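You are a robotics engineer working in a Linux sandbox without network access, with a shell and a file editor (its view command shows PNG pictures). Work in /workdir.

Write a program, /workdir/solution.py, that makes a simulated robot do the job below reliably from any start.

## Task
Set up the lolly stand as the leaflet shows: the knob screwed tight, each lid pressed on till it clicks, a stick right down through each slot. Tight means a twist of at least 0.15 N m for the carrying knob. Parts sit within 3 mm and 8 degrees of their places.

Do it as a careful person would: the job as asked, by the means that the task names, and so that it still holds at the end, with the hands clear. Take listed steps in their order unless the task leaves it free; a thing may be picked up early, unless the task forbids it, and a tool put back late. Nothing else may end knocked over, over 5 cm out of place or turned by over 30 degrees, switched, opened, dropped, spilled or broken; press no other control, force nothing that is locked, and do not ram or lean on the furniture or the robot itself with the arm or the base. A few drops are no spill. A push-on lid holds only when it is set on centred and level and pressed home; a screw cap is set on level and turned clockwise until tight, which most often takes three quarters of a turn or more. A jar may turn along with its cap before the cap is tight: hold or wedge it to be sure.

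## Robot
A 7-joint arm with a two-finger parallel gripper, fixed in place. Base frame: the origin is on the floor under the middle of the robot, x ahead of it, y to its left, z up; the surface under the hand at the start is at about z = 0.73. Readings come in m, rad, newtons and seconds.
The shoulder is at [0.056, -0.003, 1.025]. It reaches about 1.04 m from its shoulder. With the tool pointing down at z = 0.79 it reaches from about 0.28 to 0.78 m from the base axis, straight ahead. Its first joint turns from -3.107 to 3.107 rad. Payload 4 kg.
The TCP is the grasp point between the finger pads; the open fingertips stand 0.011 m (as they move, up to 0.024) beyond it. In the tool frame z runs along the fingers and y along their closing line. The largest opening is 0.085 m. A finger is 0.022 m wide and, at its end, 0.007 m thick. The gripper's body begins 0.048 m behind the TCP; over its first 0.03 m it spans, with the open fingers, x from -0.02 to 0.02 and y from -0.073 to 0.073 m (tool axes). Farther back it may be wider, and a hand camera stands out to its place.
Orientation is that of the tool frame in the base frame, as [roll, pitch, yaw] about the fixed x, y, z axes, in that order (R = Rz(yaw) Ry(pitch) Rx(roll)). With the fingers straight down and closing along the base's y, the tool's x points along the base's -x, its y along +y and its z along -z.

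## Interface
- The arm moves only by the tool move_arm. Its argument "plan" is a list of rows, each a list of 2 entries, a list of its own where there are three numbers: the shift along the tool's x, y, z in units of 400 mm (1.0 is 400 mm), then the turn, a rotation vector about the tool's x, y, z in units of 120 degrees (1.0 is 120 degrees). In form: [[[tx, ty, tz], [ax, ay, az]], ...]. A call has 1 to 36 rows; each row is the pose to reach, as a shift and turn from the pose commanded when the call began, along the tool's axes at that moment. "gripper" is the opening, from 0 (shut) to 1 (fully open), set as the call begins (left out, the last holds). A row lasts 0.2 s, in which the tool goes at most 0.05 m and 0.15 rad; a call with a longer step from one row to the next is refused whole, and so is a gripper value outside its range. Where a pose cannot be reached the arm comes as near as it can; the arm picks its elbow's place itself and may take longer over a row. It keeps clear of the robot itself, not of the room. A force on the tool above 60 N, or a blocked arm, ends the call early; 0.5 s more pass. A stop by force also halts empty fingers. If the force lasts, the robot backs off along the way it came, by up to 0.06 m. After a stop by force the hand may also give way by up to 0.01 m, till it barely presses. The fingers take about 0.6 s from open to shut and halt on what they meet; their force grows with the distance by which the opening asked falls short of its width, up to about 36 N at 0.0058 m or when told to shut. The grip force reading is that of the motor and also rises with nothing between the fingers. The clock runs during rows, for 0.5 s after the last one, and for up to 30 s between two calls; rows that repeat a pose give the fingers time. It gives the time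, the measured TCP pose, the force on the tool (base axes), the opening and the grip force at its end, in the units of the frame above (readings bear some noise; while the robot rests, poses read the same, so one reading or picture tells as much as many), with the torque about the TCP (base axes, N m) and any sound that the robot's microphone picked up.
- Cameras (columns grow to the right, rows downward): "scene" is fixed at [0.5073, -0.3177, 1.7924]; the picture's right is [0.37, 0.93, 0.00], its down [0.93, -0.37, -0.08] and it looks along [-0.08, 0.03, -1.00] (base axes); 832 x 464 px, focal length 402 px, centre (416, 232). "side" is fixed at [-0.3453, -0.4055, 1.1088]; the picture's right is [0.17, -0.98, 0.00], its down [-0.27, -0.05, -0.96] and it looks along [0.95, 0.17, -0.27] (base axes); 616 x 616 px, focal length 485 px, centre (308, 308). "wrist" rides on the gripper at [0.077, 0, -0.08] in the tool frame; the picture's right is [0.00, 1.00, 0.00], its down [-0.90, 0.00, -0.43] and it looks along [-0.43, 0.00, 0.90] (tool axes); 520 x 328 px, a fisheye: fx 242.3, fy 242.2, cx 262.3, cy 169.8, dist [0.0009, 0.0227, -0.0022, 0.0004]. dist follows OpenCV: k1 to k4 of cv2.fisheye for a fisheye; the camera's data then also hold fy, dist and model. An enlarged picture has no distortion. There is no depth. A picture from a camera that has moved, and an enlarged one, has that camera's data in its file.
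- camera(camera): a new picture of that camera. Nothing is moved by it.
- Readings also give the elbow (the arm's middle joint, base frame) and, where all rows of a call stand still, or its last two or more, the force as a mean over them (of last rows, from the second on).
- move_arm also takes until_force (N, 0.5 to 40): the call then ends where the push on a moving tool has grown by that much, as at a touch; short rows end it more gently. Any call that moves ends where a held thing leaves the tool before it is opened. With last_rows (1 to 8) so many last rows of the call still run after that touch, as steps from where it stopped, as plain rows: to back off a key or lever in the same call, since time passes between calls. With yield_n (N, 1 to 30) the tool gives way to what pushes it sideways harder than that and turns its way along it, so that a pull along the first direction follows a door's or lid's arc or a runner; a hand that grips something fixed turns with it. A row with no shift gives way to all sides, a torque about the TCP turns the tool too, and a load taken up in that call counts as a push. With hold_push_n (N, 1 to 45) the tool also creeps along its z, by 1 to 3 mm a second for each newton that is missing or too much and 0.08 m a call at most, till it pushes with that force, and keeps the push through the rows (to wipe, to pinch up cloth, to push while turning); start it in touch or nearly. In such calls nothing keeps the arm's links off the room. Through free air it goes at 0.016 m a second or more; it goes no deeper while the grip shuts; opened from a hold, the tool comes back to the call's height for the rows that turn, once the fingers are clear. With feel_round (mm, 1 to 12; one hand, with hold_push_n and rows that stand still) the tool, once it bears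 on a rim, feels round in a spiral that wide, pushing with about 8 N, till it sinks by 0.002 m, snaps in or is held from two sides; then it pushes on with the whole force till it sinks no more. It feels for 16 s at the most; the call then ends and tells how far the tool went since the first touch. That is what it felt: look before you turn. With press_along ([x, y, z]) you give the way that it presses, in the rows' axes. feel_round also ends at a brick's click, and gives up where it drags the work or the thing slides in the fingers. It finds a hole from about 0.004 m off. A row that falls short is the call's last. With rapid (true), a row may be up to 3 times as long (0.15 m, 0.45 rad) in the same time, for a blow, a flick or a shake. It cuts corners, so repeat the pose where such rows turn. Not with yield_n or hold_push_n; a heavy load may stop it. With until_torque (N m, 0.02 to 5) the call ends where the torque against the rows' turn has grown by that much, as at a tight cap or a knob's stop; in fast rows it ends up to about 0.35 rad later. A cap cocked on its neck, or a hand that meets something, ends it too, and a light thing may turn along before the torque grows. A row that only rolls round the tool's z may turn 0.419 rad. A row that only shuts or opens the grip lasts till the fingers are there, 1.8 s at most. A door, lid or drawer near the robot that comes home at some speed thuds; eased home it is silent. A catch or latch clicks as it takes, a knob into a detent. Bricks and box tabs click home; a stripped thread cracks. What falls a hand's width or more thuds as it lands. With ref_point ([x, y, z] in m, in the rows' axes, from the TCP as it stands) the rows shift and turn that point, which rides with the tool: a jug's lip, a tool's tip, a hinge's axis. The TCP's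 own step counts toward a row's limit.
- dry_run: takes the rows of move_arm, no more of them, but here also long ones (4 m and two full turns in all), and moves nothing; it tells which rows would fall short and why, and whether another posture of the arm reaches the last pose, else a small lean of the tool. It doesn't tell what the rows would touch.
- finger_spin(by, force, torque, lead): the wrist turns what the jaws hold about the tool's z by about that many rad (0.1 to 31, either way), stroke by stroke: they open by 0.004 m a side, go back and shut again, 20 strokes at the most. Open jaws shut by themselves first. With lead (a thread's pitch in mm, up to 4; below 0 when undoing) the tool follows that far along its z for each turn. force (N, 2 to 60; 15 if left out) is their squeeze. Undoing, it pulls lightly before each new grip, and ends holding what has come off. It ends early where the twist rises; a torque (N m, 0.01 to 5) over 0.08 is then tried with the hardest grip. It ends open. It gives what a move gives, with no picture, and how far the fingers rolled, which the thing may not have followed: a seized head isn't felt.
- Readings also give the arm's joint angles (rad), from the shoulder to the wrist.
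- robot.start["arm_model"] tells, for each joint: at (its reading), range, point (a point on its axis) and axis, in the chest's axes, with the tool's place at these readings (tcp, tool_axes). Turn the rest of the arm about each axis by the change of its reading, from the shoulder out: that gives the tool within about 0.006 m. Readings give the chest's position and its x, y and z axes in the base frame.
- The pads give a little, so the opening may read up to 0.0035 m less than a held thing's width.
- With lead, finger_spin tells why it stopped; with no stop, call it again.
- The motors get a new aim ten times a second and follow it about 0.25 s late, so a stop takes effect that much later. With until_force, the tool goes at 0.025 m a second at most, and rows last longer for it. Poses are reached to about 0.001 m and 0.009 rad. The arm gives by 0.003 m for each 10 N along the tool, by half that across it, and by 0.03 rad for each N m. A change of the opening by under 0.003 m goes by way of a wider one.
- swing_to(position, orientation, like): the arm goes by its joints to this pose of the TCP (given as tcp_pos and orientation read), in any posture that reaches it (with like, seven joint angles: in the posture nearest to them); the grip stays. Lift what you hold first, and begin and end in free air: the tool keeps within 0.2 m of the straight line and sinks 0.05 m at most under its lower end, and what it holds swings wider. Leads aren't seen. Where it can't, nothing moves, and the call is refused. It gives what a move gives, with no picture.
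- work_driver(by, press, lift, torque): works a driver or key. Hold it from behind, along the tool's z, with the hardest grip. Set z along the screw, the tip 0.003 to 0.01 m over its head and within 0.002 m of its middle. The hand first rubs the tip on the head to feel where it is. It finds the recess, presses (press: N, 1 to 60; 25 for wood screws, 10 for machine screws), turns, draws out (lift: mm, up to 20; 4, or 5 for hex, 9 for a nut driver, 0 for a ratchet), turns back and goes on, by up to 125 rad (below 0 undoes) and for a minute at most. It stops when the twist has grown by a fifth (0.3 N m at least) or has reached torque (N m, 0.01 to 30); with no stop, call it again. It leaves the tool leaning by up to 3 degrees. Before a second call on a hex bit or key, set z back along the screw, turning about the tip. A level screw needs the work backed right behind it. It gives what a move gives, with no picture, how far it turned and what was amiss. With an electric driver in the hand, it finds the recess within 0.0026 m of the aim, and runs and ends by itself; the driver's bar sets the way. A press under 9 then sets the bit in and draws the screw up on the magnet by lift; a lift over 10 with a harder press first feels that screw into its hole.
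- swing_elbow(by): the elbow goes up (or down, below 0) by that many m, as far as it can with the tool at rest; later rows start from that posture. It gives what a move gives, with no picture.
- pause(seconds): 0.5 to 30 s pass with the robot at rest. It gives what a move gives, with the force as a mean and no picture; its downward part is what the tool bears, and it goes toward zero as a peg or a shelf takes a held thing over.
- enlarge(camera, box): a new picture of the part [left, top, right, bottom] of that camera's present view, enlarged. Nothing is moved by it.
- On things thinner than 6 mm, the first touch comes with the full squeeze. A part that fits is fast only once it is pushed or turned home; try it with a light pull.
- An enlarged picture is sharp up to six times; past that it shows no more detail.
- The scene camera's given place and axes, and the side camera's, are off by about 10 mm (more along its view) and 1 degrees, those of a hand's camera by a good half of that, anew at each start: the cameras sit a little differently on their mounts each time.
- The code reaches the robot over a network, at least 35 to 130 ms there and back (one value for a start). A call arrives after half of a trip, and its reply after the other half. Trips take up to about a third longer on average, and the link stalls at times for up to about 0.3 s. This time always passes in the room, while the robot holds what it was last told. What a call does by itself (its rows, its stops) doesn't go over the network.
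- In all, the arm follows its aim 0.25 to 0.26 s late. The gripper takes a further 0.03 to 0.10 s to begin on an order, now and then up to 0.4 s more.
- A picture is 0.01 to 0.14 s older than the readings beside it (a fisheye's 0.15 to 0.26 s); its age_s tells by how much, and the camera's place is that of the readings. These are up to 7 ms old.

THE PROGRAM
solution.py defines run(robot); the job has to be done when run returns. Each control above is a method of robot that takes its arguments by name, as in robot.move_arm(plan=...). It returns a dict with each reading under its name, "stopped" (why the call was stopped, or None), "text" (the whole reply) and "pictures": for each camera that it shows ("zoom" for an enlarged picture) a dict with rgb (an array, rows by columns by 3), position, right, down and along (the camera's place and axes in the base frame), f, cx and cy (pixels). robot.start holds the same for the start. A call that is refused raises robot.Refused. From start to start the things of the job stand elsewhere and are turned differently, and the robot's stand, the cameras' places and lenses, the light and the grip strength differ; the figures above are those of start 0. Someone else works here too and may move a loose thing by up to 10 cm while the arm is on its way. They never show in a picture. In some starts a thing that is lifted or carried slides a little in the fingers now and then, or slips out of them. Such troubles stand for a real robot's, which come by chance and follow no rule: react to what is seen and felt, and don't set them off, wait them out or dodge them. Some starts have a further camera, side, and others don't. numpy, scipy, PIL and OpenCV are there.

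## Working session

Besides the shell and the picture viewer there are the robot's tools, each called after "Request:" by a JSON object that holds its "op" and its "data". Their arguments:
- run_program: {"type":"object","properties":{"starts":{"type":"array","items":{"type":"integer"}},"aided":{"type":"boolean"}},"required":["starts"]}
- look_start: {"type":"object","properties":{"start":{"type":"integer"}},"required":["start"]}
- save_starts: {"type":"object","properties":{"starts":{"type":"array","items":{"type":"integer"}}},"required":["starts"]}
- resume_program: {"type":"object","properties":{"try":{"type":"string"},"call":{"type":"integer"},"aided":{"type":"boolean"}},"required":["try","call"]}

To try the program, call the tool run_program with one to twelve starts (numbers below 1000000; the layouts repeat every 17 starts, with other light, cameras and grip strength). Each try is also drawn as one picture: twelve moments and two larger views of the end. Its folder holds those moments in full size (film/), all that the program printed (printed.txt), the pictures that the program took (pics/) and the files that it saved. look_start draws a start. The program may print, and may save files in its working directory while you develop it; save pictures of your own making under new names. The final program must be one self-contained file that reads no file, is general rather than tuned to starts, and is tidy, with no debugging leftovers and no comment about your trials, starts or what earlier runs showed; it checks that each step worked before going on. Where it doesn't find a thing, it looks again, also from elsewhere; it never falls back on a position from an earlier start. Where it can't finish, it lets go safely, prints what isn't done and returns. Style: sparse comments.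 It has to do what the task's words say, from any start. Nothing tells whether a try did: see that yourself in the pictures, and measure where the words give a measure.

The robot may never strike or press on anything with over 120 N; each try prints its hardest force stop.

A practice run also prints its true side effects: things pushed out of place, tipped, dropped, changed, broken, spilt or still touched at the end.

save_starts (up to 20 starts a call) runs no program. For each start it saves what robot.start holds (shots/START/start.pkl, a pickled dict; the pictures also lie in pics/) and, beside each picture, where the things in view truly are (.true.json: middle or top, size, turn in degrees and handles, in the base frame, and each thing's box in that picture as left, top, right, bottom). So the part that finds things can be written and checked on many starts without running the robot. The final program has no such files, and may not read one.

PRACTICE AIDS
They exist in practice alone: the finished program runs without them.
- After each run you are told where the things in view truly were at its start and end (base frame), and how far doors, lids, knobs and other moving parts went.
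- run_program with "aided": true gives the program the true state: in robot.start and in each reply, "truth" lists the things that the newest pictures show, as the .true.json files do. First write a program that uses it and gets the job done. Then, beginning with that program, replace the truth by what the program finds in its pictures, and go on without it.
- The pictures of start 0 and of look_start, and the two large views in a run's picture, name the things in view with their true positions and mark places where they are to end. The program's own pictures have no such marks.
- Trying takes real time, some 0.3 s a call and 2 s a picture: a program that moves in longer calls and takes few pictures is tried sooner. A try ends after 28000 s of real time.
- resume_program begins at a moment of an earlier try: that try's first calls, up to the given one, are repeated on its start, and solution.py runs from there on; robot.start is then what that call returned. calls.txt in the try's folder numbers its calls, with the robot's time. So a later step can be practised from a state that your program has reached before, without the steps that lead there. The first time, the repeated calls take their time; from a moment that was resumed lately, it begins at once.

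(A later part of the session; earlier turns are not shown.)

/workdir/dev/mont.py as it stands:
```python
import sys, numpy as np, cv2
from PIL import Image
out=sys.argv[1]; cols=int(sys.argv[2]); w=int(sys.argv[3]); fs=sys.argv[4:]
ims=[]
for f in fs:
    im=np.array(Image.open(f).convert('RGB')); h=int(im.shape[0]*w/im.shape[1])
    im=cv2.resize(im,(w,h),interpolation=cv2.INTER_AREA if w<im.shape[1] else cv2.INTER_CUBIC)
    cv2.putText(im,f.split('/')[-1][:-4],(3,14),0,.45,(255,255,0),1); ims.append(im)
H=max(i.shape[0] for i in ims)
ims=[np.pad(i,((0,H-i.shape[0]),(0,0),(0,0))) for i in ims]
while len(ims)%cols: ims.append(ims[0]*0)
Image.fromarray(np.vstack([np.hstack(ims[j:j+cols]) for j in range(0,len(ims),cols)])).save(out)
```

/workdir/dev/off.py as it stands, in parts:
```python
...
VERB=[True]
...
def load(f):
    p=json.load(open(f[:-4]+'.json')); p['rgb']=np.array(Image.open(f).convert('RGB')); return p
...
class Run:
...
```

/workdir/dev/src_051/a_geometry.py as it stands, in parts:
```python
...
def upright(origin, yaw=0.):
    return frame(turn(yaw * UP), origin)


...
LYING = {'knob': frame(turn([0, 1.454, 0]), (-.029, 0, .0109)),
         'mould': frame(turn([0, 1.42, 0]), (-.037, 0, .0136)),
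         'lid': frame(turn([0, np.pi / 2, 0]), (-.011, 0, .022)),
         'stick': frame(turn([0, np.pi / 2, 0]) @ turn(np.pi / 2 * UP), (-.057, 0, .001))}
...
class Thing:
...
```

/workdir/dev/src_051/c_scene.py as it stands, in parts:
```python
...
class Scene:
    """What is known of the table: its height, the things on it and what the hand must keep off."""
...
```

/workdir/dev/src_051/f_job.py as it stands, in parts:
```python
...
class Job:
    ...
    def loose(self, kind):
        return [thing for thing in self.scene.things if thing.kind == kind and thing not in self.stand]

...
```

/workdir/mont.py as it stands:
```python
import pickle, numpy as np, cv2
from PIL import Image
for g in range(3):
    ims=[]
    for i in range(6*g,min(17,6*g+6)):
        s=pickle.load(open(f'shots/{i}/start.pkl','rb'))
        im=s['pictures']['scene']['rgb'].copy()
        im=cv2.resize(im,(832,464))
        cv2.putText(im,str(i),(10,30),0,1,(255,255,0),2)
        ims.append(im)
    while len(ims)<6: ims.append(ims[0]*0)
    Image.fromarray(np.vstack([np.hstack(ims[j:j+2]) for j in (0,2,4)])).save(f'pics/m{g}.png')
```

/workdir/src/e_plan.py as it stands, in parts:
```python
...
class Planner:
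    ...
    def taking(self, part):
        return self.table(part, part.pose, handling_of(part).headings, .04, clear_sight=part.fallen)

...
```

Request:
{"op": "run_program", "data": {"starts": [122,123,124,125,126,127,128,129,130,131,132,133], "aided": false}}

```text
start 122: the program ran to its end; ended at 875 s after 389 calls; force stops 0; side effects: none; picture: runs/051_start122/film.png
truly, at the start (base frame, m): lolly stand base middle [0.671, 0.107, 0.777], turned -87.0 degrees; ring holder middle [0.735, 0.348, 0.741], turned -60.0 degrees; lolly mould middle [0.486, 0.137, 0.767], turned -85.0 degrees; lolly stick middle [0.725, -0.061, 0.795], turned -1.0 degrees; lolly mould middle [0.839, -0.227, 0.767], turned -14.0 degrees; lolly stick middle [0.724, -0.093, 0.795], turned -1.0 degrees; lolly mould middle [0.398, -0.125, 0.767], turned 34.0 degrees; lolly stick middle [0.724, -0.127, 0.795], turned -1.0 degrees; lolly mould middle [0.529, -0.055, 0.767], turned 119.0 degrees; lolly stick middle [0.724, -0.157, 0.795], turned -1.0 degrees; lolly mould middle [0.54, 0.025, 0.767], turned -154.0 degrees; lolly stick middle [0.723, -0.191, 0.795], turned -1.0 degrees; lolly mould middle [0.584, -0.153, 0.767], turned -94.0 degrees; lolly stick middle [0.723, -0.221, 0.795], turned -1.0 degrees; carrying knob middle [0.418, 0.095, 0.759], turned -21.0 degrees; mould lid middle [0.487, 0.442, 0.741], turned -176.0 degrees
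truly, at the end (base frame, m): lolly stand base middle [0.671, 0.11, 0.777], turned -90.0 degrees; ring holder middle [0.671, 0.11, 0.798], turned -90.0 degrees; lolly mould middle [0.67, 0.049, 0.776], turned -147.0 degrees; lolly stick middle [0.617, 0.08, 0.799], turned 30.0 degrees; lolly mould middle [0.617, 0.141, 0.776], turned 1.0 degrees; lolly stick middle [0.67, 0.049, 0.799], turned 30.0 degrees; lolly mould middle [0.617, 0.08, 0.776], turned 91.0 degrees; lolly stick middle [0.669, 0.172, 0.799], turned 30.0 degrees; lolly mould middle [0.725, 0.08, 0.776], turned 133.0 degrees; lolly stick middle [0.725, 0.08, 0.799], turned 30.0 degrees; lolly mould middle [0.669, 0.172, 0.776], turned -121.0 degrees; lolly stick middle [0.725, 0.142, 0.799], turned 31.0 degrees; lolly mould middle [0.725, 0.142, 0.776], turned -48.0 degrees; lolly stick middle [0.617, 0.141, 0.799], turned 30.0 degrees; carrying knob middle [0.671, 0.11, 0.838], turned -42.0 degrees; mould lid middle [0.617, 0.141, 0.814], turned -149.0 degrees
The lolly stand is set up.

start 123: the program ran to its end; ended at 933 s after 412 calls; force stops 0; side effects: none; picture: runs/051_start123/film.png
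truly, at the start (base frame, m): lolly stand base middle [0.639, 0.005, 0.777], turned -109.0 degrees; ring holder middle [0.725, 0.258, 0.741], turned -60.0 degrees; lolly mould middle [0.587, -0.176, 0.767], turned 35.0 degrees; lolly stick middle [0.725, -0.139, 0.795], turned 0.0 degrees; lolly mould middle [0.422, -0.062, 0.767], turned -58.0 degrees; lolly stick middle [0.725, -0.171, 0.795], turned 0.0 degrees; lolly mould middle [0.451, -0.198, 0.767], turned 101.0 degrees; lolly stick middle [0.725, -0.205, 0.795], turned 0.0 degrees; lolly mould middle [0.525, -0.286, 0.767], turned -149.0 degrees; lolly stick middle [0.725, -0.235, 0.795], turned 0.0 degrees; lolly mould middle [0.875, -0.272, 0.767], turned 43.0 degrees; lolly stick middle [0.725, -0.269, 0.795], turned 0.0 degrees; lolly mould middle [0.608, -0.313, 0.767], turned 14.0 degrees; lolly stick middle [0.725, -0.299, 0.795], turned 0.0 degrees; carrying knob middle [0.472, 0.073, 0.759], turned -114.0 degrees; mould lid middle [0.443, 0.314, 0.741], turned 113.0 degrees
truly, at the end (base frame, m): lolly stand base middle [0.672, -0.041, 0.777], turned -109.0 degrees; ring holder middle [0.672, -0.041, 0.798], turned -109.0 degrees; lolly mould middle [0.632, 0.006, 0.776], turned -12.0 degrees; lolly stick middle [0.612, -0.052, 0.799], turned 12.0 degrees; lolly mould middle [0.652, -0.099, 0.776], turned -114.0 degrees; lolly stick middle [0.652, -0.099, 0.799], turned 12.0 degrees; lolly mould middle [0.714, -0.088, 0.776], turned 103.0 degrees; lolly stick middle [0.715, -0.088, 0.799], turned 11.0 degrees; lolly mould middle [0.734, -0.028, 0.776], turned -109.0 degrees; lolly stick middle [0.694, 0.018, 0.799], turned 13.0 degrees; lolly mould middle [0.693, 0.019, 0.776], turned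 -12.0 degrees; lolly stick middle [0.632, 0.006, 0.799], turned 11.0 degrees; lolly mould middle [0.613, -0.052, 0.776], turned 42.0 degrees; lolly stick middle [0.734, -0.028, 0.799], turned 12.0 degrees; carrying knob middle [0.672, -0.041, 0.838], turned -137.0 degrees; mould lid middle [0.734, -0.028, 0.814], turned -168.0 degrees
The lolly stand is set up.

start 124: the program ran to its end; ended at 876 s after 389 calls; force stops 0; side effects: none; picture: runs/051_start124/film.png
truly, at the start (base frame, m): lolly stand base middle [0.635, 0.009, 0.777], turned -9.0 degrees; ring holder middle [0.727, 0.246, 0.741], turned -57.0 degrees; lolly mould middle [0.582, -0.136, 0.767], turned -55.0 degrees; lolly stick middle [0.713, -0.169, 0.795], turned 1.0 degrees; lolly mould middle [0.407, -0.216, 0.767], turned 11.0 degrees; lolly stick middle [0.713, -0.201, 0.795], turned 1.0 degrees; lolly mould middle [0.521, -0.226, 0.767], turned -104.0 degrees; lolly stick middle [0.714, -0.235, 0.795], turned 1.0 degrees; lolly mould middle [0.469, 0.026, 0.767], turned 171.0 degrees; lolly stick middle [0.715, -0.265, 0.795], turned 1.0 degrees; lolly mould middle [0.844, -0.305, 0.767], turned 105.0 degrees; lolly stick middle [0.715, -0.299, 0.795], turned 1.0 degrees; lolly mould middle [0.388, -0.075, 0.767], turned -165.0 degrees; lolly stick middle [0.716, -0.329, 0.795], turned 1.0 degrees; carrying knob middle [0.401, 0.033, 0.759], turned -171.0 degrees; mould lid middle [0.321, 0.234, 0.741], turned -159.0 degrees
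truly, at the end (base frame, m): lolly stand base middle [0.633, 0.009, 0.777], turned -9.0 degrees; ring holder middle [0.632, 0.01, 0.798], turned -69.0 degrees; lolly mould middle [0.671, 0.059, 0.776], turned 11.0 degrees; lolly stick middle [0.572, 0.02, 0.799], turned -10.0 degrees; lolly mould middle [0.594, -0.038, 0.776], turned 91.0 degrees; lolly stick middle [0.61, 0.068, 0.799], turned -11.0 degrees; lolly mould middle [0.655, -0.048, 0.776], turned -152.0 degrees; lolly stick middle [0.693, 0.001, 0.799], turned -9.0 degrees; lolly mould middle [0.572, 0.02, 0.776], turned 175.0 degrees; lolly stick middle [0.671, 0.059, 0.799], turned -9.0 degrees; lolly mould middle [0.61, 0.068, 0.776], turned 92.0 degrees; lolly stick middle [0.595, -0.038, 0.799], turned -10.0 degrees; lolly mould middle [0.693, 0.001, 0.776], turned -152.0 degrees; lolly stick middle [0.655, -0.048, 0.799], turned -9.0 degrees; carrying knob middle [0.633, 0.009, 0.838], turned 165.0 degrees; mould lid middle [0.594, -0.038, 0.814], turned -10.0 degrees
The lolly stand is set up.

start 125: the program ran to its end; ended at 913 s after 414 calls; force stops 0; side effects: none; picture: runs/051_start125/film.png
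truly, at the start (base frame, m): lolly stand base middle [0.628, 0.327, 0.777], turned -3.0 degrees; ring holder middle [0.731, 0.553, 0.741], turned -60.0 degrees; lolly mould middle [0.364, 0.24, 0.767], turned 130.0 degrees; lolly stick middle [0.751, 0.18, 0.795], turned -9.0 degrees; lolly mould middle [0.628, -0.026, 0.767], turned 92.0 degrees; lolly stick middle [0.747, 0.148, 0.795], turned -9.0 degrees; lolly mould middle [0.55, 0.114, 0.767], turned -121.0 degrees; lolly stick middle [0.741, 0.114, 0.795], turned -9.0 degrees; lolly mould middle [0.442, 0.294, 0.767], turned 36.0 degrees; lolly stick middle [0.737, 0.085, 0.795], turned -9.0 degrees; lolly mould middle [0.805, -0.074, 0.767], turned 87.0 degrees; lolly stick middle [0.732, 0.051, 0.795], turned -9.0 degrees; lolly mould middle [0.648, 0.144, 0.767], turned -57.0 degrees; lolly stick middle [0.728, 0.022, 0.795], turned -9.0 degrees; carrying knob middle [0.372, 0.348, 0.759], turned -175.0 degrees; mould lid middle [0.344, 0.57, 0.741], turned -22.0 degrees
truly, at the end (base frame, m): lolly stand base middle [0.628, 0.326, 0.777], turned -4.0 degrees; ring holder middle [0.628, 0.326, 0.798], turned -124.0 degrees; lolly mould middle [0.655, 0.27, 0.776], turned 75.0 degrees; lolly stick middle [0.567, 0.329, 0.799], turned 57.0 degrees; lolly mould middle [0.601, 0.381, 0.776], turned 154.0 degrees; lolly stick middle [0.691, 0.321, 0.799], turned 56.0 degrees; lolly mould middle [0.662, 0.377, 0.776], turned -77.0 degrees; lolly stick middle [0.662, 0.376, 0.799], turned 57.0 degrees; lolly mould middle [0.691, 0.321, 0.776], turned 26.0 degrees; lolly stick middle [0.655, 0.269, 0.799], turned 56.0 degrees; lolly mould middle [0.566, 0.329, 0.776], turned 140.0 degrees; lolly stick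 middle [0.601, 0.38, 0.799], turned 57.0 degrees; lolly mould middle [0.594, 0.273, 0.776], turned -8.0 degrees; lolly stick middle [0.595, 0.273, 0.799], turned 57.0 degrees; carrying knob middle [0.628, 0.326, 0.838], turned -179.0 degrees; mould lid middle [0.662, 0.377, 0.814], turned 57.0 degrees
The lolly stand is set up.

start 126: the program ran to its end; ended at 870 s after 388 calls; force stops 0; side effects: none; picture: runs/051_start126/film.png
truly, at the start (base frame, m): lolly stand base middle [0.682, 0.216, 0.777], turned -96.0 degrees; ring holder middle [0.73, 0.448, 0.741], turned -59.0 degrees; lolly mould middle [0.556, 0.093, 0.767], turned 172.0 degrees; lolly stick middle [0.725, 0.061, 0.795], turned 0.0 degrees; lolly mould middle [0.651, 0.03, 0.767], turned 115.0 degrees; lolly stick middle [0.725, 0.029, 0.795], turned 0.0 degrees; lolly mould middle [0.453, 0.129, 0.767], turned 177.0 degrees; lolly stick middle [0.725, -0.005, 0.795], turned 0.0 degrees; lolly mould middle [0.421, 0.259, 0.767], turned 118.0 degrees; lolly stick middle [0.725, -0.035, 0.795], turned 0.0 degrees; lolly mould middle [0.548, -0.09, 0.767], turned -75.0 degrees; lolly stick middle [0.725, -0.069, 0.795], turned 0.0 degrees; lolly mould middle [0.632, -0.081, 0.767], turned -119.0 degrees; lolly stick middle [0.725, -0.099, 0.795], turned 0.0 degrees; carrying knob middle [0.497, 0.25, 0.759], turned -175.0 degrees; mould lid middle [0.378, 0.509, 0.741], turned -31.0 degrees
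truly, at the end (base frame, m): lolly stand base middle [0.677, 0.213, 0.777], turned -99.0 degrees; ring holder middle [0.677, 0.214, 0.798], turned -99.0 degrees; lolly mould middle [0.735, 0.235, 0.776], turned -175.0 degrees; lolly stick middle [0.687, 0.275, 0.799], turned 21.0 degrees; lolly mould middle [0.619, 0.191, 0.776], turned 137.0 degrees; lolly stick middle [0.628, 0.252, 0.799], turned 20.0 degrees; lolly mould middle [0.629, 0.252, 0.776], turned 122.0 degrees; lolly stick middle [0.619, 0.191, 0.799], turned 22.0 degrees; lolly mould middle [0.726, 0.175, 0.776], turned 81.0 degrees; lolly stick middle [0.668, 0.153, 0.799], turned 21.0 degrees; lolly mould middle [0.687, 0.275, 0.776], turned -24.0 degrees; lolly stick middle [0.727, 0.174, 0.799], turned 21.0 degrees; lolly mould middle [0.668, 0.153, 0.776], turned -164.0 degrees; lolly stick middle [0.735, 0.235, 0.799], turned 20.0 degrees; carrying knob middle [0.677, 0.213, 0.838], turned 154.0 degrees; mould lid middle [0.687, 0.275, 0.814], turned 21.0 degrees
The lolly stand is set up.

start 127: the program ran to its end; ended at 896 s after 390 calls; force stops 0; side effects: none; picture: runs/051_start127/film.png
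truly, at the start (base frame, m): lolly stand base middle [0.558, 0.154, 0.777], turned 161.0 degrees; ring holder middle [0.732, 0.396, 0.741], turned -57.0 degrees; lolly mould middle [0.347, 0.093, 0.767], turned 65.0 degrees; lolly stick middle [0.698, -0.014, 0.795], turned 7.0 degrees; lolly mould middle [0.407, 0.236, 0.767], turned -1.0 degrees; lolly stick middle [0.701, -0.046, 0.795], turned 7.0 degrees; lolly mould middle [0.614, -0.09, 0.767], turned -2.0 degrees; lolly stick middle [0.706, -0.08, 0.795], turned 7.0 degrees; lolly mould middle [0.699, 0.157, 0.767], turned 20.0 degrees; lolly stick middle [0.709, -0.109, 0.795], turned 7.0 degrees; lolly mould middle [0.435, -0.068, 0.767], turned 34.0 degrees; lolly stick middle [0.713, -0.143, 0.795], turned 7.0 degrees; lolly mould middle [0.523, -0.107, 0.767], turned -80.0 degrees; lolly stick middle [0.717, -0.173, 0.795], turned 7.0 degrees; carrying knob middle [0.349, 0.269, 0.759], turned 78.0 degrees; mould lid middle [0.336, 0.357, 0.741], turned 87.0 degrees
truly, at the end (base frame, m): lolly stand base middle [0.557, 0.155, 0.777], turned 161.0 degrees; ring holder middle [0.557, 0.155, 0.798], turned -80.0 degrees; lolly mould middle [0.615, 0.135, 0.776], turned 62.0 degrees; lolly stick middle [0.509, 0.114, 0.799], turned 40.0 degrees; lolly mould middle [0.568, 0.095, 0.776], turned 62.0 degrees; lolly stick middle [0.603, 0.196, 0.799], turned 39.0 degrees; lolly mould middle [0.603, 0.196, 0.776], turned 54.0 degrees; lolly stick middle [0.545, 0.217, 0.799], turned 40.0 degrees; lolly mould middle [0.509, 0.115, 0.776], turned 23.0 degrees; lolly stick middle [0.499, 0.176, 0.799], turned 40.0 degrees; lolly mould middle [0.498, 0.176, 0.776], turned 22.0 degrees; lolly stick middle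 [0.615, 0.135, 0.799], turned 41.0 degrees; lolly mould middle [0.545, 0.217, 0.776], turned 38.0 degrees; lolly stick middle [0.568, 0.095, 0.799], turned 40.0 degrees; carrying knob middle [0.557, 0.155, 0.838], turned 83.0 degrees; mould lid middle [0.509, 0.115, 0.814], turned 40.0 degrees
The lolly stand is set up.

start 128: the program ran to its end; ended at 857 s after 382 calls; force stops 0; side effects: none; picture: runs/051_start128/film.png
truly, at the start (base frame, m): lolly stand base middle [0.613, 0.173, 0.777], turned -85.0 degrees; ring holder middle [0.729, 0.394, 0.741], turned -59.0 degrees; lolly mould middle [0.569, 0.012, 0.767], turned 44.0 degrees; lolly stick middle [0.661, 0.054, 0.795], turned 3.0 degrees; lolly mould middle [0.419, -0.066, 0.767], turned -133.0 degrees; lolly stick middle [0.663, 0.022, 0.795], turned 3.0 degrees; lolly mould middle [0.821, -0.168, 0.767], turned -59.0 degrees; lolly stick middle [0.665, -0.012, 0.795], turned 3.0 degrees; lolly mould middle [0.741, 0.154, 0.767], turned -78.0 degrees; lolly stick middle [0.666, -0.041, 0.795], turned 3.0 degrees; lolly mould middle [0.436, 0.097, 0.767], turned 115.0 degrees; lolly stick middle [0.668, -0.076, 0.795], turned 3.0 degrees; lolly mould middle [0.611, -0.18, 0.767], turned 12.0 degrees; lolly stick middle [0.67, -0.105, 0.795], turned 3.0 degrees; carrying knob middle [0.512, 0.326, 0.759], turned -93.0 degrees; mould lid middle [0.279, 0.409, 0.741], turned 83.0 degrees
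truly, at the end (base frame, m): lolly stand base middle [0.612, 0.173, 0.777], turned -85.0 degrees; ring holder middle [0.611, 0.173, 0.798], turned -85.0 degrees; lolly mould middle [0.554, 0.198, 0.776], turned 13.0 degrees; lolly stick middle [0.554, 0.197, 0.799], turned 37.0 degrees; lolly mould middle [0.661, 0.208, 0.776], turned -85.0 degrees; lolly stick middle [0.66, 0.207, 0.799], turned 36.0 degrees; lolly mould middle [0.617, 0.111, 0.776], turned -9.0 degrees; lolly stick middle [0.667, 0.146, 0.799], turned 36.0 degrees; lolly mould middle [0.56, 0.137, 0.776], turned -80.0 degrees; lolly stick middle [0.604, 0.234, 0.799], turned 35.0 degrees; lolly mould middle [0.605, 0.234, 0.776], turned -164.0 degrees; lolly stick middle [0.618, 0.111, 0.799], turned 35.0 degrees; lolly mould middle [0.667, 0.146, 0.776], turned 40.0 degrees; lolly stick middle [0.559, 0.136, 0.799], turned 35.0 degrees; carrying knob middle [0.612, 0.173, 0.838], turned -124.0 degrees; mould lid middle [0.554, 0.198, 0.814], turned 37.0 degrees
The lolly stand is set up.

start 129: the program ran to its end; ended at 889 s after 387 calls; force stops 0; side effects: none; picture: runs/051_start129/film.png
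truly, at the start (base frame, m): lolly stand base middle [0.667, 0.025, 0.777], turned -164.0 degrees; ring holder middle [0.725, 0.25, 0.741], turned -60.0 degrees; lolly mould middle [0.594, -0.204, 0.767], turned 119.0 degrees; lolly stick middle [0.717, -0.191, 0.795], turned -6.0 degrees; lolly mould middle [0.397, -0.265, 0.767], turned -4.0 degrees; lolly stick middle [0.713, -0.222, 0.795], turned -6.0 degrees; lolly mould middle [0.576, -0.286, 0.767], turned 49.0 degrees; lolly stick middle [0.71, -0.256, 0.795], turned -6.0 degrees; lolly mould middle [0.413, 0.01, 0.767], turned 48.0 degrees; lolly stick middle [0.706, -0.286, 0.795], turned -6.0 degrees; lolly mould middle [0.424, -0.132, 0.767], turned 66.0 degrees; lolly stick middle [0.703, -0.32, 0.795], turned -6.0 degrees; lolly mould middle [0.501, -0.123, 0.767], turned -101.0 degrees; lolly stick middle [0.699, -0.35, 0.795], turned -6.0 degrees; carrying knob middle [0.503, 0.102, 0.759], turned 111.0 degrees; mould lid middle [0.372, 0.236, 0.741], turned 109.0 degrees
truly, at the end (base frame, m): lolly stand base middle [0.666, 0.026, 0.777], turned -164.0 degrees; ring holder middle [0.666, 0.026, 0.798], turned -104.0 degrees; lolly mould middle [0.622, 0.069, 0.776], turned 99.0 degrees; lolly stick middle [0.607, 0.01, 0.799], turned 16.0 degrees; lolly mould middle [0.652, -0.033, 0.776], turned 110.0 degrees; lolly stick middle [0.711, -0.017, 0.799], turned 17.0 degrees; lolly mould middle [0.681, 0.087, 0.776], turned 118.0 degrees; lolly stick middle [0.68, 0.088, 0.799], turned 17.0 degrees; lolly mould middle [0.607, 0.01, 0.776], turned 49.0 degrees; lolly stick middle [0.652, -0.032, 0.799], turned 17.0 degrees; lolly mould middle [0.711, -0.016, 0.776], turned 91.0 degrees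; lolly stick middle [0.622, 0.069, 0.799], turned 18.0 degrees; lolly mould middle [0.725, 0.044, 0.776], turned -70.0 degrees; lolly stick middle [0.725, 0.044, 0.799], turned 17.0 degrees; carrying knob middle [0.666, 0.026, 0.838], turned 83.0 degrees; mould lid middle [0.652, -0.033, 0.814], turned 16.0 degrees
The lolly stand is set up.

start 130: the program ran to its end; ended at 909 s after 405 calls; force stops 0; side effects: none; picture: runs/051_start130/film.png
truly, at the start (base frame, m): lolly stand base middle [0.607, 0.034, 0.777], turned 1.0 degrees; ring holder middle [0.741, 0.303, 0.741], turned -62.0 degrees; lolly mould middle [0.736, 0.113, 0.767], turned 96.0 degrees; lolly stick middle [0.737, -0.023, 0.795], turned -1.0 degrees; lolly mould middle [0.609, -0.265, 0.767], turned 136.0 degrees; lolly stick middle [0.736, -0.055, 0.795], turned -1.0 degrees; lolly mould middle [0.468, 0.035, 0.767], turned -68.0 degrees; lolly stick middle [0.735, -0.089, 0.795], turned -1.0 degrees; lolly mould middle [0.425, 0.152, 0.767], turned -127.0 degrees; lolly stick middle [0.734, -0.119, 0.795], turned -1.0 degrees; lolly mould middle [0.612, -0.104, 0.767], turned 170.0 degrees; lolly stick middle [0.733, -0.153, 0.795], turned -1.0 degrees; lolly mould middle [0.478, -0.052, 0.767], turned -69.0 degrees; lolly stick middle [0.733, -0.183, 0.795], turned -1.0 degrees; carrying knob middle [0.402, 0.067, 0.759], turned 149.0 degrees; mould lid middle [0.5, 0.375, 0.741], turned -90.0 degrees
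truly, at the end (base frame, m): lolly stand base middle [0.608, 0.035, 0.777], turned 0.0 degrees; ring holder middle [0.608, 0.035, 0.798], turned -61.0 degrees; lolly mould middle [0.547, 0.036, 0.776], turned 87.0 degrees; lolly stick middle [0.547, 0.035, 0.799], turned -1.0 degrees; lolly mould middle [0.671, 0.035, 0.776], turned 149.0 degrees; lolly stick middle [0.577, 0.087, 0.799], turned 0.0 degrees; lolly mould middle [0.641, 0.089, 0.776], turned -60.0 degrees; lolly stick middle [0.64, -0.019, 0.799], turned 0.0 degrees; lolly mould middle [0.576, -0.018, 0.776], turned -90.0 degrees; lolly stick middle [0.641, 0.088, 0.799], turned 1.0 degrees; lolly mould middle [0.64, -0.019, 0.776], turned 117.0 degrees; lolly stick middle [0.672, 0.035, 0.799], turned -1.0 degrees; lolly mould middle [0.578, 0.088, 0.776], turned -130.0 degrees; lolly stick middle [0.576, -0.018, 0.799], turned -1.0 degrees; carrying knob middle [0.608, 0.035, 0.838], turned 120.0 degrees; mould lid middle [0.547, 0.036, 0.814], turned 0.0 degrees
The lolly stand is set up.

start 131: the program ran to its end; ended at 893 s after 395 calls; force stops 0; side effects: none; picture: runs/051_start131/film.png
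truly, at the start (base frame, m): lolly stand base middle [0.589, -0.411, 0.777], turned -139.0 degrees; ring holder middle [0.827, -0.345, 0.741], turned -109.0 degrees; lolly mould middle [0.417, -0.752, 0.767], turned 49.0 degrees; lolly stick middle [0.425, -0.532, 0.795], turned -33.0 degrees; lolly mould middle [0.456, -0.312, 0.767], turned 112.0 degrees; lolly stick middle [0.408, -0.559, 0.795], turned -33.0 degrees; lolly mould middle [0.254, -0.426, 0.767], turned 0.0 degrees; lolly stick middle [0.389, -0.587, 0.795], turned -33.0 degrees; lolly mould middle [0.572, -0.605, 0.767], turned -65.0 degrees; lolly stick middle [0.373, -0.612, 0.795], turned -33.0 degrees; lolly mould middle [0.392, -0.462, 0.767], turned -61.0 degrees; lolly stick middle [0.354, -0.641, 0.795], turned -33.0 degrees; lolly mould middle [0.221, -0.55, 0.767], turned 81.0 degrees; lolly stick middle [0.337, -0.666, 0.795], turned -33.0 degrees; carrying knob middle [0.493, -0.23, 0.759], turned -124.0 degrees; mould lid middle [0.623, -0.104, 0.741], turned -95.0 degrees
truly, at the end (base frame, m): lolly stand base middle [0.588, -0.409, 0.777], turned -139.0 degrees; ring holder middle [0.588, -0.408, 0.798], turned -139.0 degrees; lolly mould middle [0.541, -0.45, 0.776], turned 133.0 degrees; lolly stick middle [0.644, -0.428, 0.799], turned -20.0 degrees; lolly mould middle [0.645, -0.428, 0.776], turned 131.0 degrees; lolly stick middle [0.634, -0.366, 0.799], turned -19.0 degrees; lolly mould middle [0.633, -0.367, 0.776], turned 71.0 degrees; lolly stick middle [0.527, -0.389, 0.799], turned -18.0 degrees; lolly mould middle [0.528, -0.388, 0.776], turned -54.0 degrees; lolly stick middle [0.574, -0.348, 0.799], turned -19.0 degrees; lolly mould middle [0.575, -0.348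, 0.776], turned -89.0 degrees; lolly stick middle [0.54, -0.451, 0.799], turned -20.0 degrees; lolly mould middle [0.599, -0.469, 0.776], turned 106.0 degrees; lolly stick middle [0.598, -0.469, 0.799], turned -20.0 degrees; carrying knob middle [0.588, -0.409, 0.838], turned -135.0 degrees; mould lid middle [0.575, -0.348, 0.814], turned -18.0 degrees
The lolly stand is set up.

start 132: the program ran to its end; ended at 581 s after 183 calls; force stops 0; side effects: none; picture: runs/051_start132/film.png
truly, at the start (base frame, m): lolly stand base middle [0.589, 0.289, 0.777], turned -9.0 degrees; ring holder middle [0.725, 0.55, 0.741], turned -60.0 degrees; lolly mould middle [0.618, 0.033, 0.767], turned -98.0 degrees; lolly stick middle [0.725, 0.161, 0.795], turned 0.0 degrees; lolly mould middle [0.542, 0.058, 0.767], turned -35.0 degrees; lolly stick middle [0.725, 0.129, 0.795], turned 0.0 degrees; lolly mould middle [0.496, 0.156, 0.767], turned -99.0 degrees; lolly stick middle [0.725, 0.095, 0.795], turned 0.0 degrees; lolly mould middle [0.822, 0.027, 0.767], turned 175.0 degrees; lolly stick middle [0.725, 0.065, 0.795], turned 0.0 degrees; lolly mould middle [0.431, 0.304, 0.767], turned 90.0 degrees; lolly stick middle [0.725, 0.031, 0.795], turned 0.0 degrees; lolly mould middle [0.662, -0.057, 0.767], turned 174.0 degrees; lolly stick middle [0.725, 0.001, 0.795], turned 0.0 degrees; carrying knob middle [0.451, 0.364, 0.759], turned -130.0 degrees; mould lid middle [0.407, 0.623, 0.741], turned -88.0 degrees
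truly, at the end (base frame, m): lolly stand base middle [0.59, 0.292, 0.777], turned -12.0 degrees; ring holder middle [0.59, 0.291, 0.798], turned -132.0 degrees; lolly mould middle [0.651, 0.279, 0.776], turned -95.0 degrees; lolly stick middle [0.725, 0.161, 0.795], turned 0.0 degrees; lolly mould middle [0.609, 0.233, 0.776], turned 65.0 degrees; lolly stick middle [0.725, 0.129, 0.795], turned 0.0 degrees; lolly mould middle [0.571, 0.35, 0.776], turned -50.0 degrees; lolly stick middle [0.725, 0.095, 0.795], turned 0.0 degrees; lolly mould middle [0.549, 0.245, 0.776], turned -167.0 degrees; lolly stick middle [0.725, 0.065, 0.795], turned 0.0 degrees; lolly mould middle [0.53, 0.304, 0.776], turned 40.0 degrees; lolly stick middle [0.725, 0.031, 0.795], turned 0.0 degrees; lolly mould middle [0.669, 0.096, 0.749], turned -167.0 degrees; lolly stick middle [0.725, 0.001, 0.795], turned 0.0 degrees; carrying knob middle [0.59, 0.292, 0.838], turned -171.0 degrees; mould lid middle [0.407, 0.623, 0.741], turned -88.0 degrees
Stopped: there is no room to take a mould to its place.
Not fitted: 1 x mould, 6 x lid, 6 x stick.

start 133: the program ran to its end; ended at 922 s after 400 calls; force stops 0; side effects: none; picture: runs/051_start133/film.png
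truly, at the start (base frame, m): lolly stand base middle [0.656, 0.107, 0.777], turned 49.0 degrees; ring holder middle [0.725, 0.35, 0.741], turned -60.0 degrees; lolly mould middle [0.514, -0.136, 0.767], turned -109.0 degrees; lolly stick middle [0.748, -0.038, 0.795], turned 1.0 degrees; lolly mould middle [0.491, 0.033, 0.767], turned -121.0 degrees; lolly stick middle [0.748, -0.07, 0.795], turned 1.0 degrees; lolly mould middle [0.355, -0.096, 0.767], turned -37.0 degrees; lolly stick middle [0.749, -0.104, 0.795], turned 1.0 degrees; lolly mould middle [0.639, -0.246, 0.767], turned 53.0 degrees; lolly stick middle [0.749, -0.134, 0.795], turned 1.0 degrees; lolly mould middle [0.383, 0.042, 0.767], turned -163.0 degrees; lolly stick middle [0.75, -0.168, 0.795], turned 1.0 degrees; lolly mould middle [0.665, -0.062, 0.767], turned 143.0 degrees; lolly stick middle [0.75, -0.198, 0.795], turned 1.0 degrees; carrying knob middle [0.454, 0.113, 0.759], turned 9.0 degrees; mould lid middle [0.299, 0.336, 0.741], turned 38.0 degrees
truly, at the end (base frame, m): lolly stand base middle [0.655, 0.106, 0.777], turned 49.0 degrees; ring holder middle [0.655, 0.106, 0.798], turned -71.0 degrees; lolly mould middle [0.636, 0.164, 0.776], turned 17.0 degrees; lolly stick middle [0.716, 0.095, 0.799], turned -10.0 degrees; lolly mould middle [0.716, 0.095, 0.776], turned -136.0 degrees; lolly stick middle [0.615, 0.059, 0.799], turned -10.0 degrees; lolly mould middle [0.676, 0.046, 0.776], turned -45.0 degrees; lolly stick middle [0.637, 0.164, 0.799], turned -12.0 degrees; lolly mould middle [0.616, 0.058, 0.776], turned 86.0 degrees; lolly stick middle [0.695, 0.153, 0.799], turned -10.0 degrees; lolly mould middle [0.594, 0.118, 0.776], turned 171.0 degrees; lolly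 stick middle [0.676, 0.046, 0.799], turned -10.0 degrees; lolly mould middle [0.695, 0.154, 0.776], turned 164.0 degrees; lolly stick middle [0.595, 0.118, 0.799], turned -12.0 degrees; carrying knob middle [0.655, 0.106, 0.838], turned 20.0 degrees; mould lid middle [0.594, 0.118, 0.814], turned -12.0 degrees
The lolly stand is set up.
```

```bash
cd /workdir && cmp solution.py dev/final_051.py && cmp solution.py runs/051_start133/solution.py && echo same && tail -42 runs/051_start132/calls.txt | tr '\n' ';' && ls runs/051_start132/pics | grep png | tail -22 | tr '\n' ' '
```

```text
same
142 463.1 s move_arm;143 464.2 s move_arm;144 465.4 s move_arm;145 469.3 s move_arm;146 470.8 s move_arm;147 472.0 s move_arm;148 472.0 s enlarge;149 497.5 s move_arm;150 497.6 s enlarge;151 499.5 s move_arm;152 500.3 s move_arm;153 500.3 s enlarge;154 502.0 s move_arm;155 503.8 s move_arm;156 506.1 s move_arm;157 506.1 s enlarge;158 509.1 s move_arm;159 510.2 s move_arm;160 511.4 s move_arm;161 512.5 s move_arm;162 516.4 s move_arm;163 518.0 s move_arm;164 519.1 s move_arm;165 519.2 s enlarge;166 538.2 s move_arm;167 538.2 s enlarge;168 540.2 s move_arm;169 541.0 s move_arm;170 541.0 s enlarge;171 542.7 s move_arm;172 544.4 s move_arm;173 548.1 s move_arm;174 548.1 s enlarge;175 551.3 s move_arm;176 552.4 s move_arm;177 553.6 s move_arm;178 554.7 s move_arm;179 558.7 s move_arm;180 560.2 s move_arm;181 561.4 s move_arm;182 561.4 s enlarge;183 581.2 s move_arm;119_zoom.png 121_zoom.png 124_zoom.png 132_wrist.png 134_wrist.png 136_wrist.png 139_zoom.png 142_zoom.png 146_zoom.png 155_zoom.png 158_zoom.png 161_zoom.png 165_zoom.png 173_zoom.png 176_zoom.png 179_zoom.png 183_zoom.png 191_zoom.png 194_zoom.png 197_zoom.png 201_zoom.png 209_zoom.png 
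```

View /workdir/runs/051_start132/film.png

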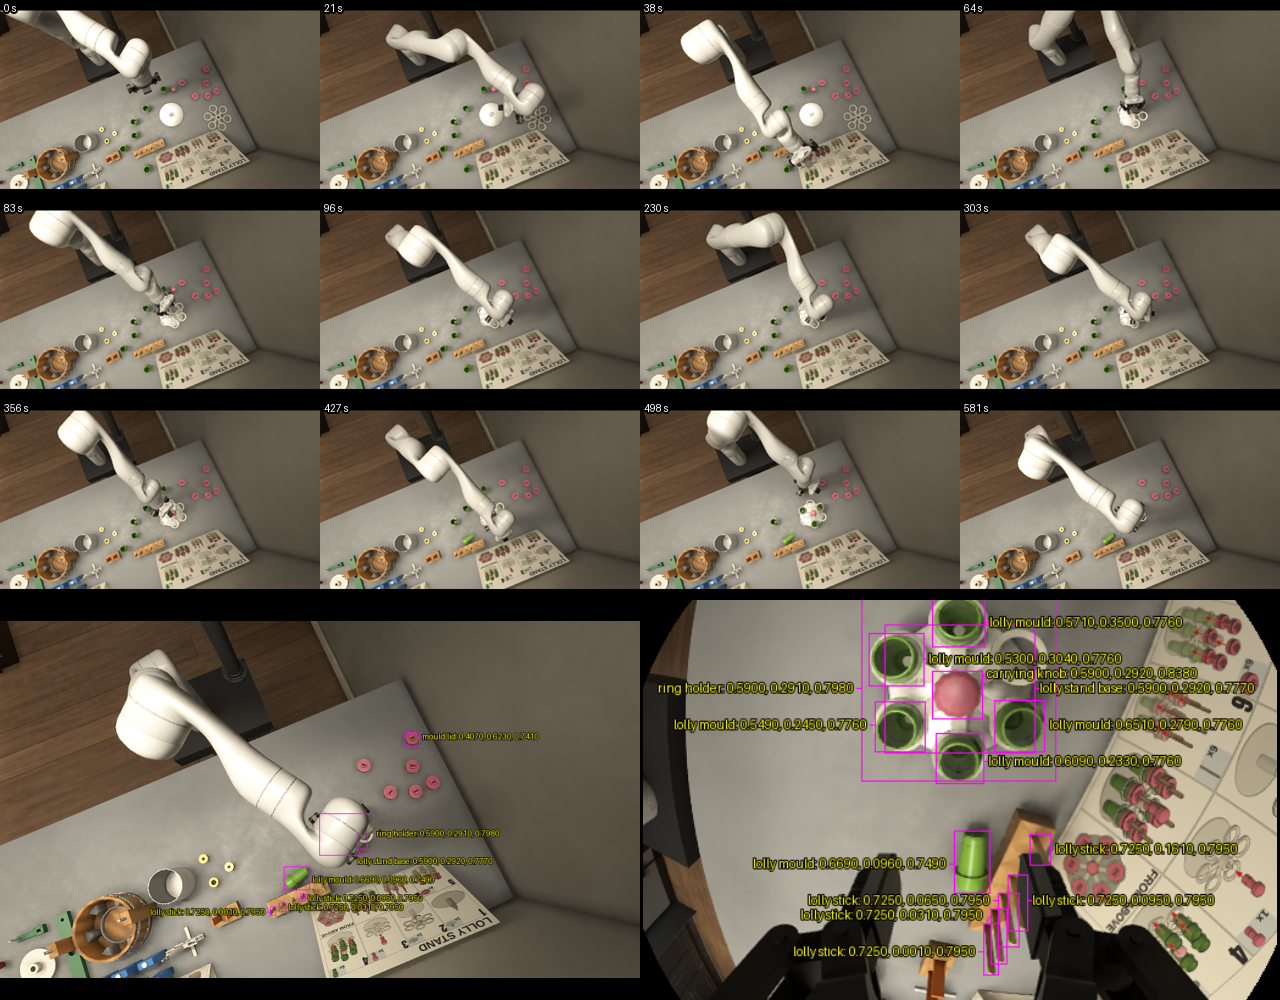

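```bash
cd /workdir && (cd runs/051_start132/pics && python /workdir/dev/mont.py /tmp/m132.png 3 400 119_zoom.png 121_zoom.png 124_zoom.png 132_wrist.png 134_wrist.png 136_wrist.png) && sed -n 100,122p runs/051_start132/calls.txt | tr '\n' ';' && cat > dev/t_132.py <<'EOF'
exec(open('/workdir/dev/off.py').read())
R=Run('046_start98')
x=[s for s in R.snaps if sum(s['things'][i][0]=='mould' for i in s['stand'])==5][0]
sc=Scene(); sc.error[:]=x['error']; sc.table=x['table']; sc.things=[Thing(a,b.copy()) for a,b in x['things']]
sc.walls,sc.clutter,sc.leaflets=x['walls'],x['clutter'],x['leaflets']; sc.stand=[sc.things[i] for i in x['stand']]
class Rb: pass
rb=Rb(); rb.start=pickle.load(open('/workdir/shots/13/start.pkl','rb'))
job=Job(rb); job.scene=job.planner.scene=sc; job.stand=sc.stand; job.rack=job.loose('rack')[0]
f=[s for s in R.snaps if any(k=='stick' for k,_ in s['things'])][0]
job.places=np.array([p[:3,3] for k,p in f['things'] if k!='stick'])
m=job.loose('mould')[0]; VERB[0]=False; keep=SIGHT
for yaw in (-77,-85):
    m.pose=upright((.669,.096,sc.table),np.radians(yaw))@LYING['mould']
    for use in (0,1):
        SIGHT=keep if use else keep[:0]
        t=job.planner.taking(m); print(yaw,'sight',use,'feasible grips',np.isfinite(t).sum(),'min',t.min())
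EOF
python dev/t_132.py
```

```text
100 364.9 s enlarge;101 366.7 s move_arm;102 367.5 s move_arm;103 367.5 s enlarge;104 369.2 s move_arm;105 370.9 s move_arm;106 373.6 s move_arm;107 375.0 s move_arm;108 378.2 s move_arm;109 380.1 s move_arm;110 380.2 s camera;111 382.2 s move_arm;112 382.2 s camera;113 384.6 s move_arm;114 384.7 s camera;115 404.9 s move_arm;116 404.9 s enlarge;117 407.1 s move_arm;118 407.8 s move_arm;119 407.8 s enlarge;120 409.5 s move_arm;121 411.3 s move_arm;122 413.6 s move_arm;-77 sight 0 feasible grips 0 min inf
-77 sight 1 feasible grips 0 min inf
-85 sight 0 feasible grips 0 min inf
-85 sight 1 feasible grips 0 min inf
```

View /tmp/m132.png

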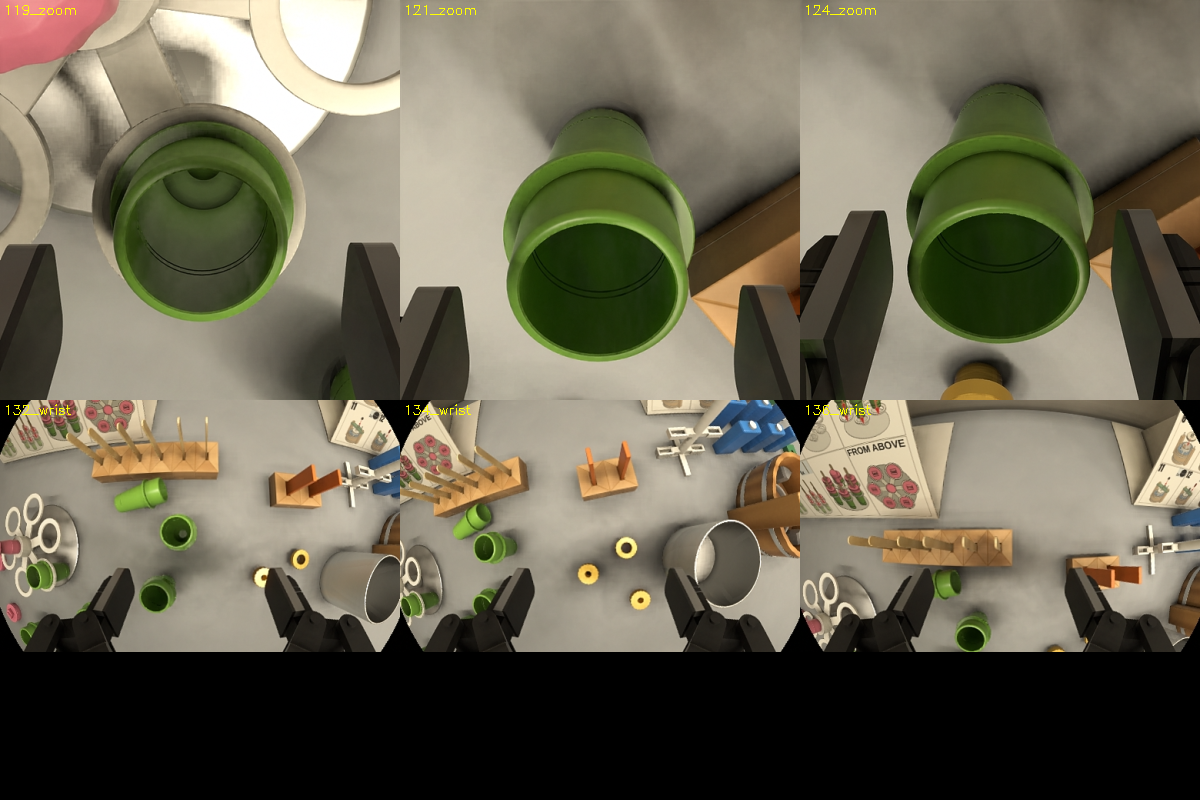

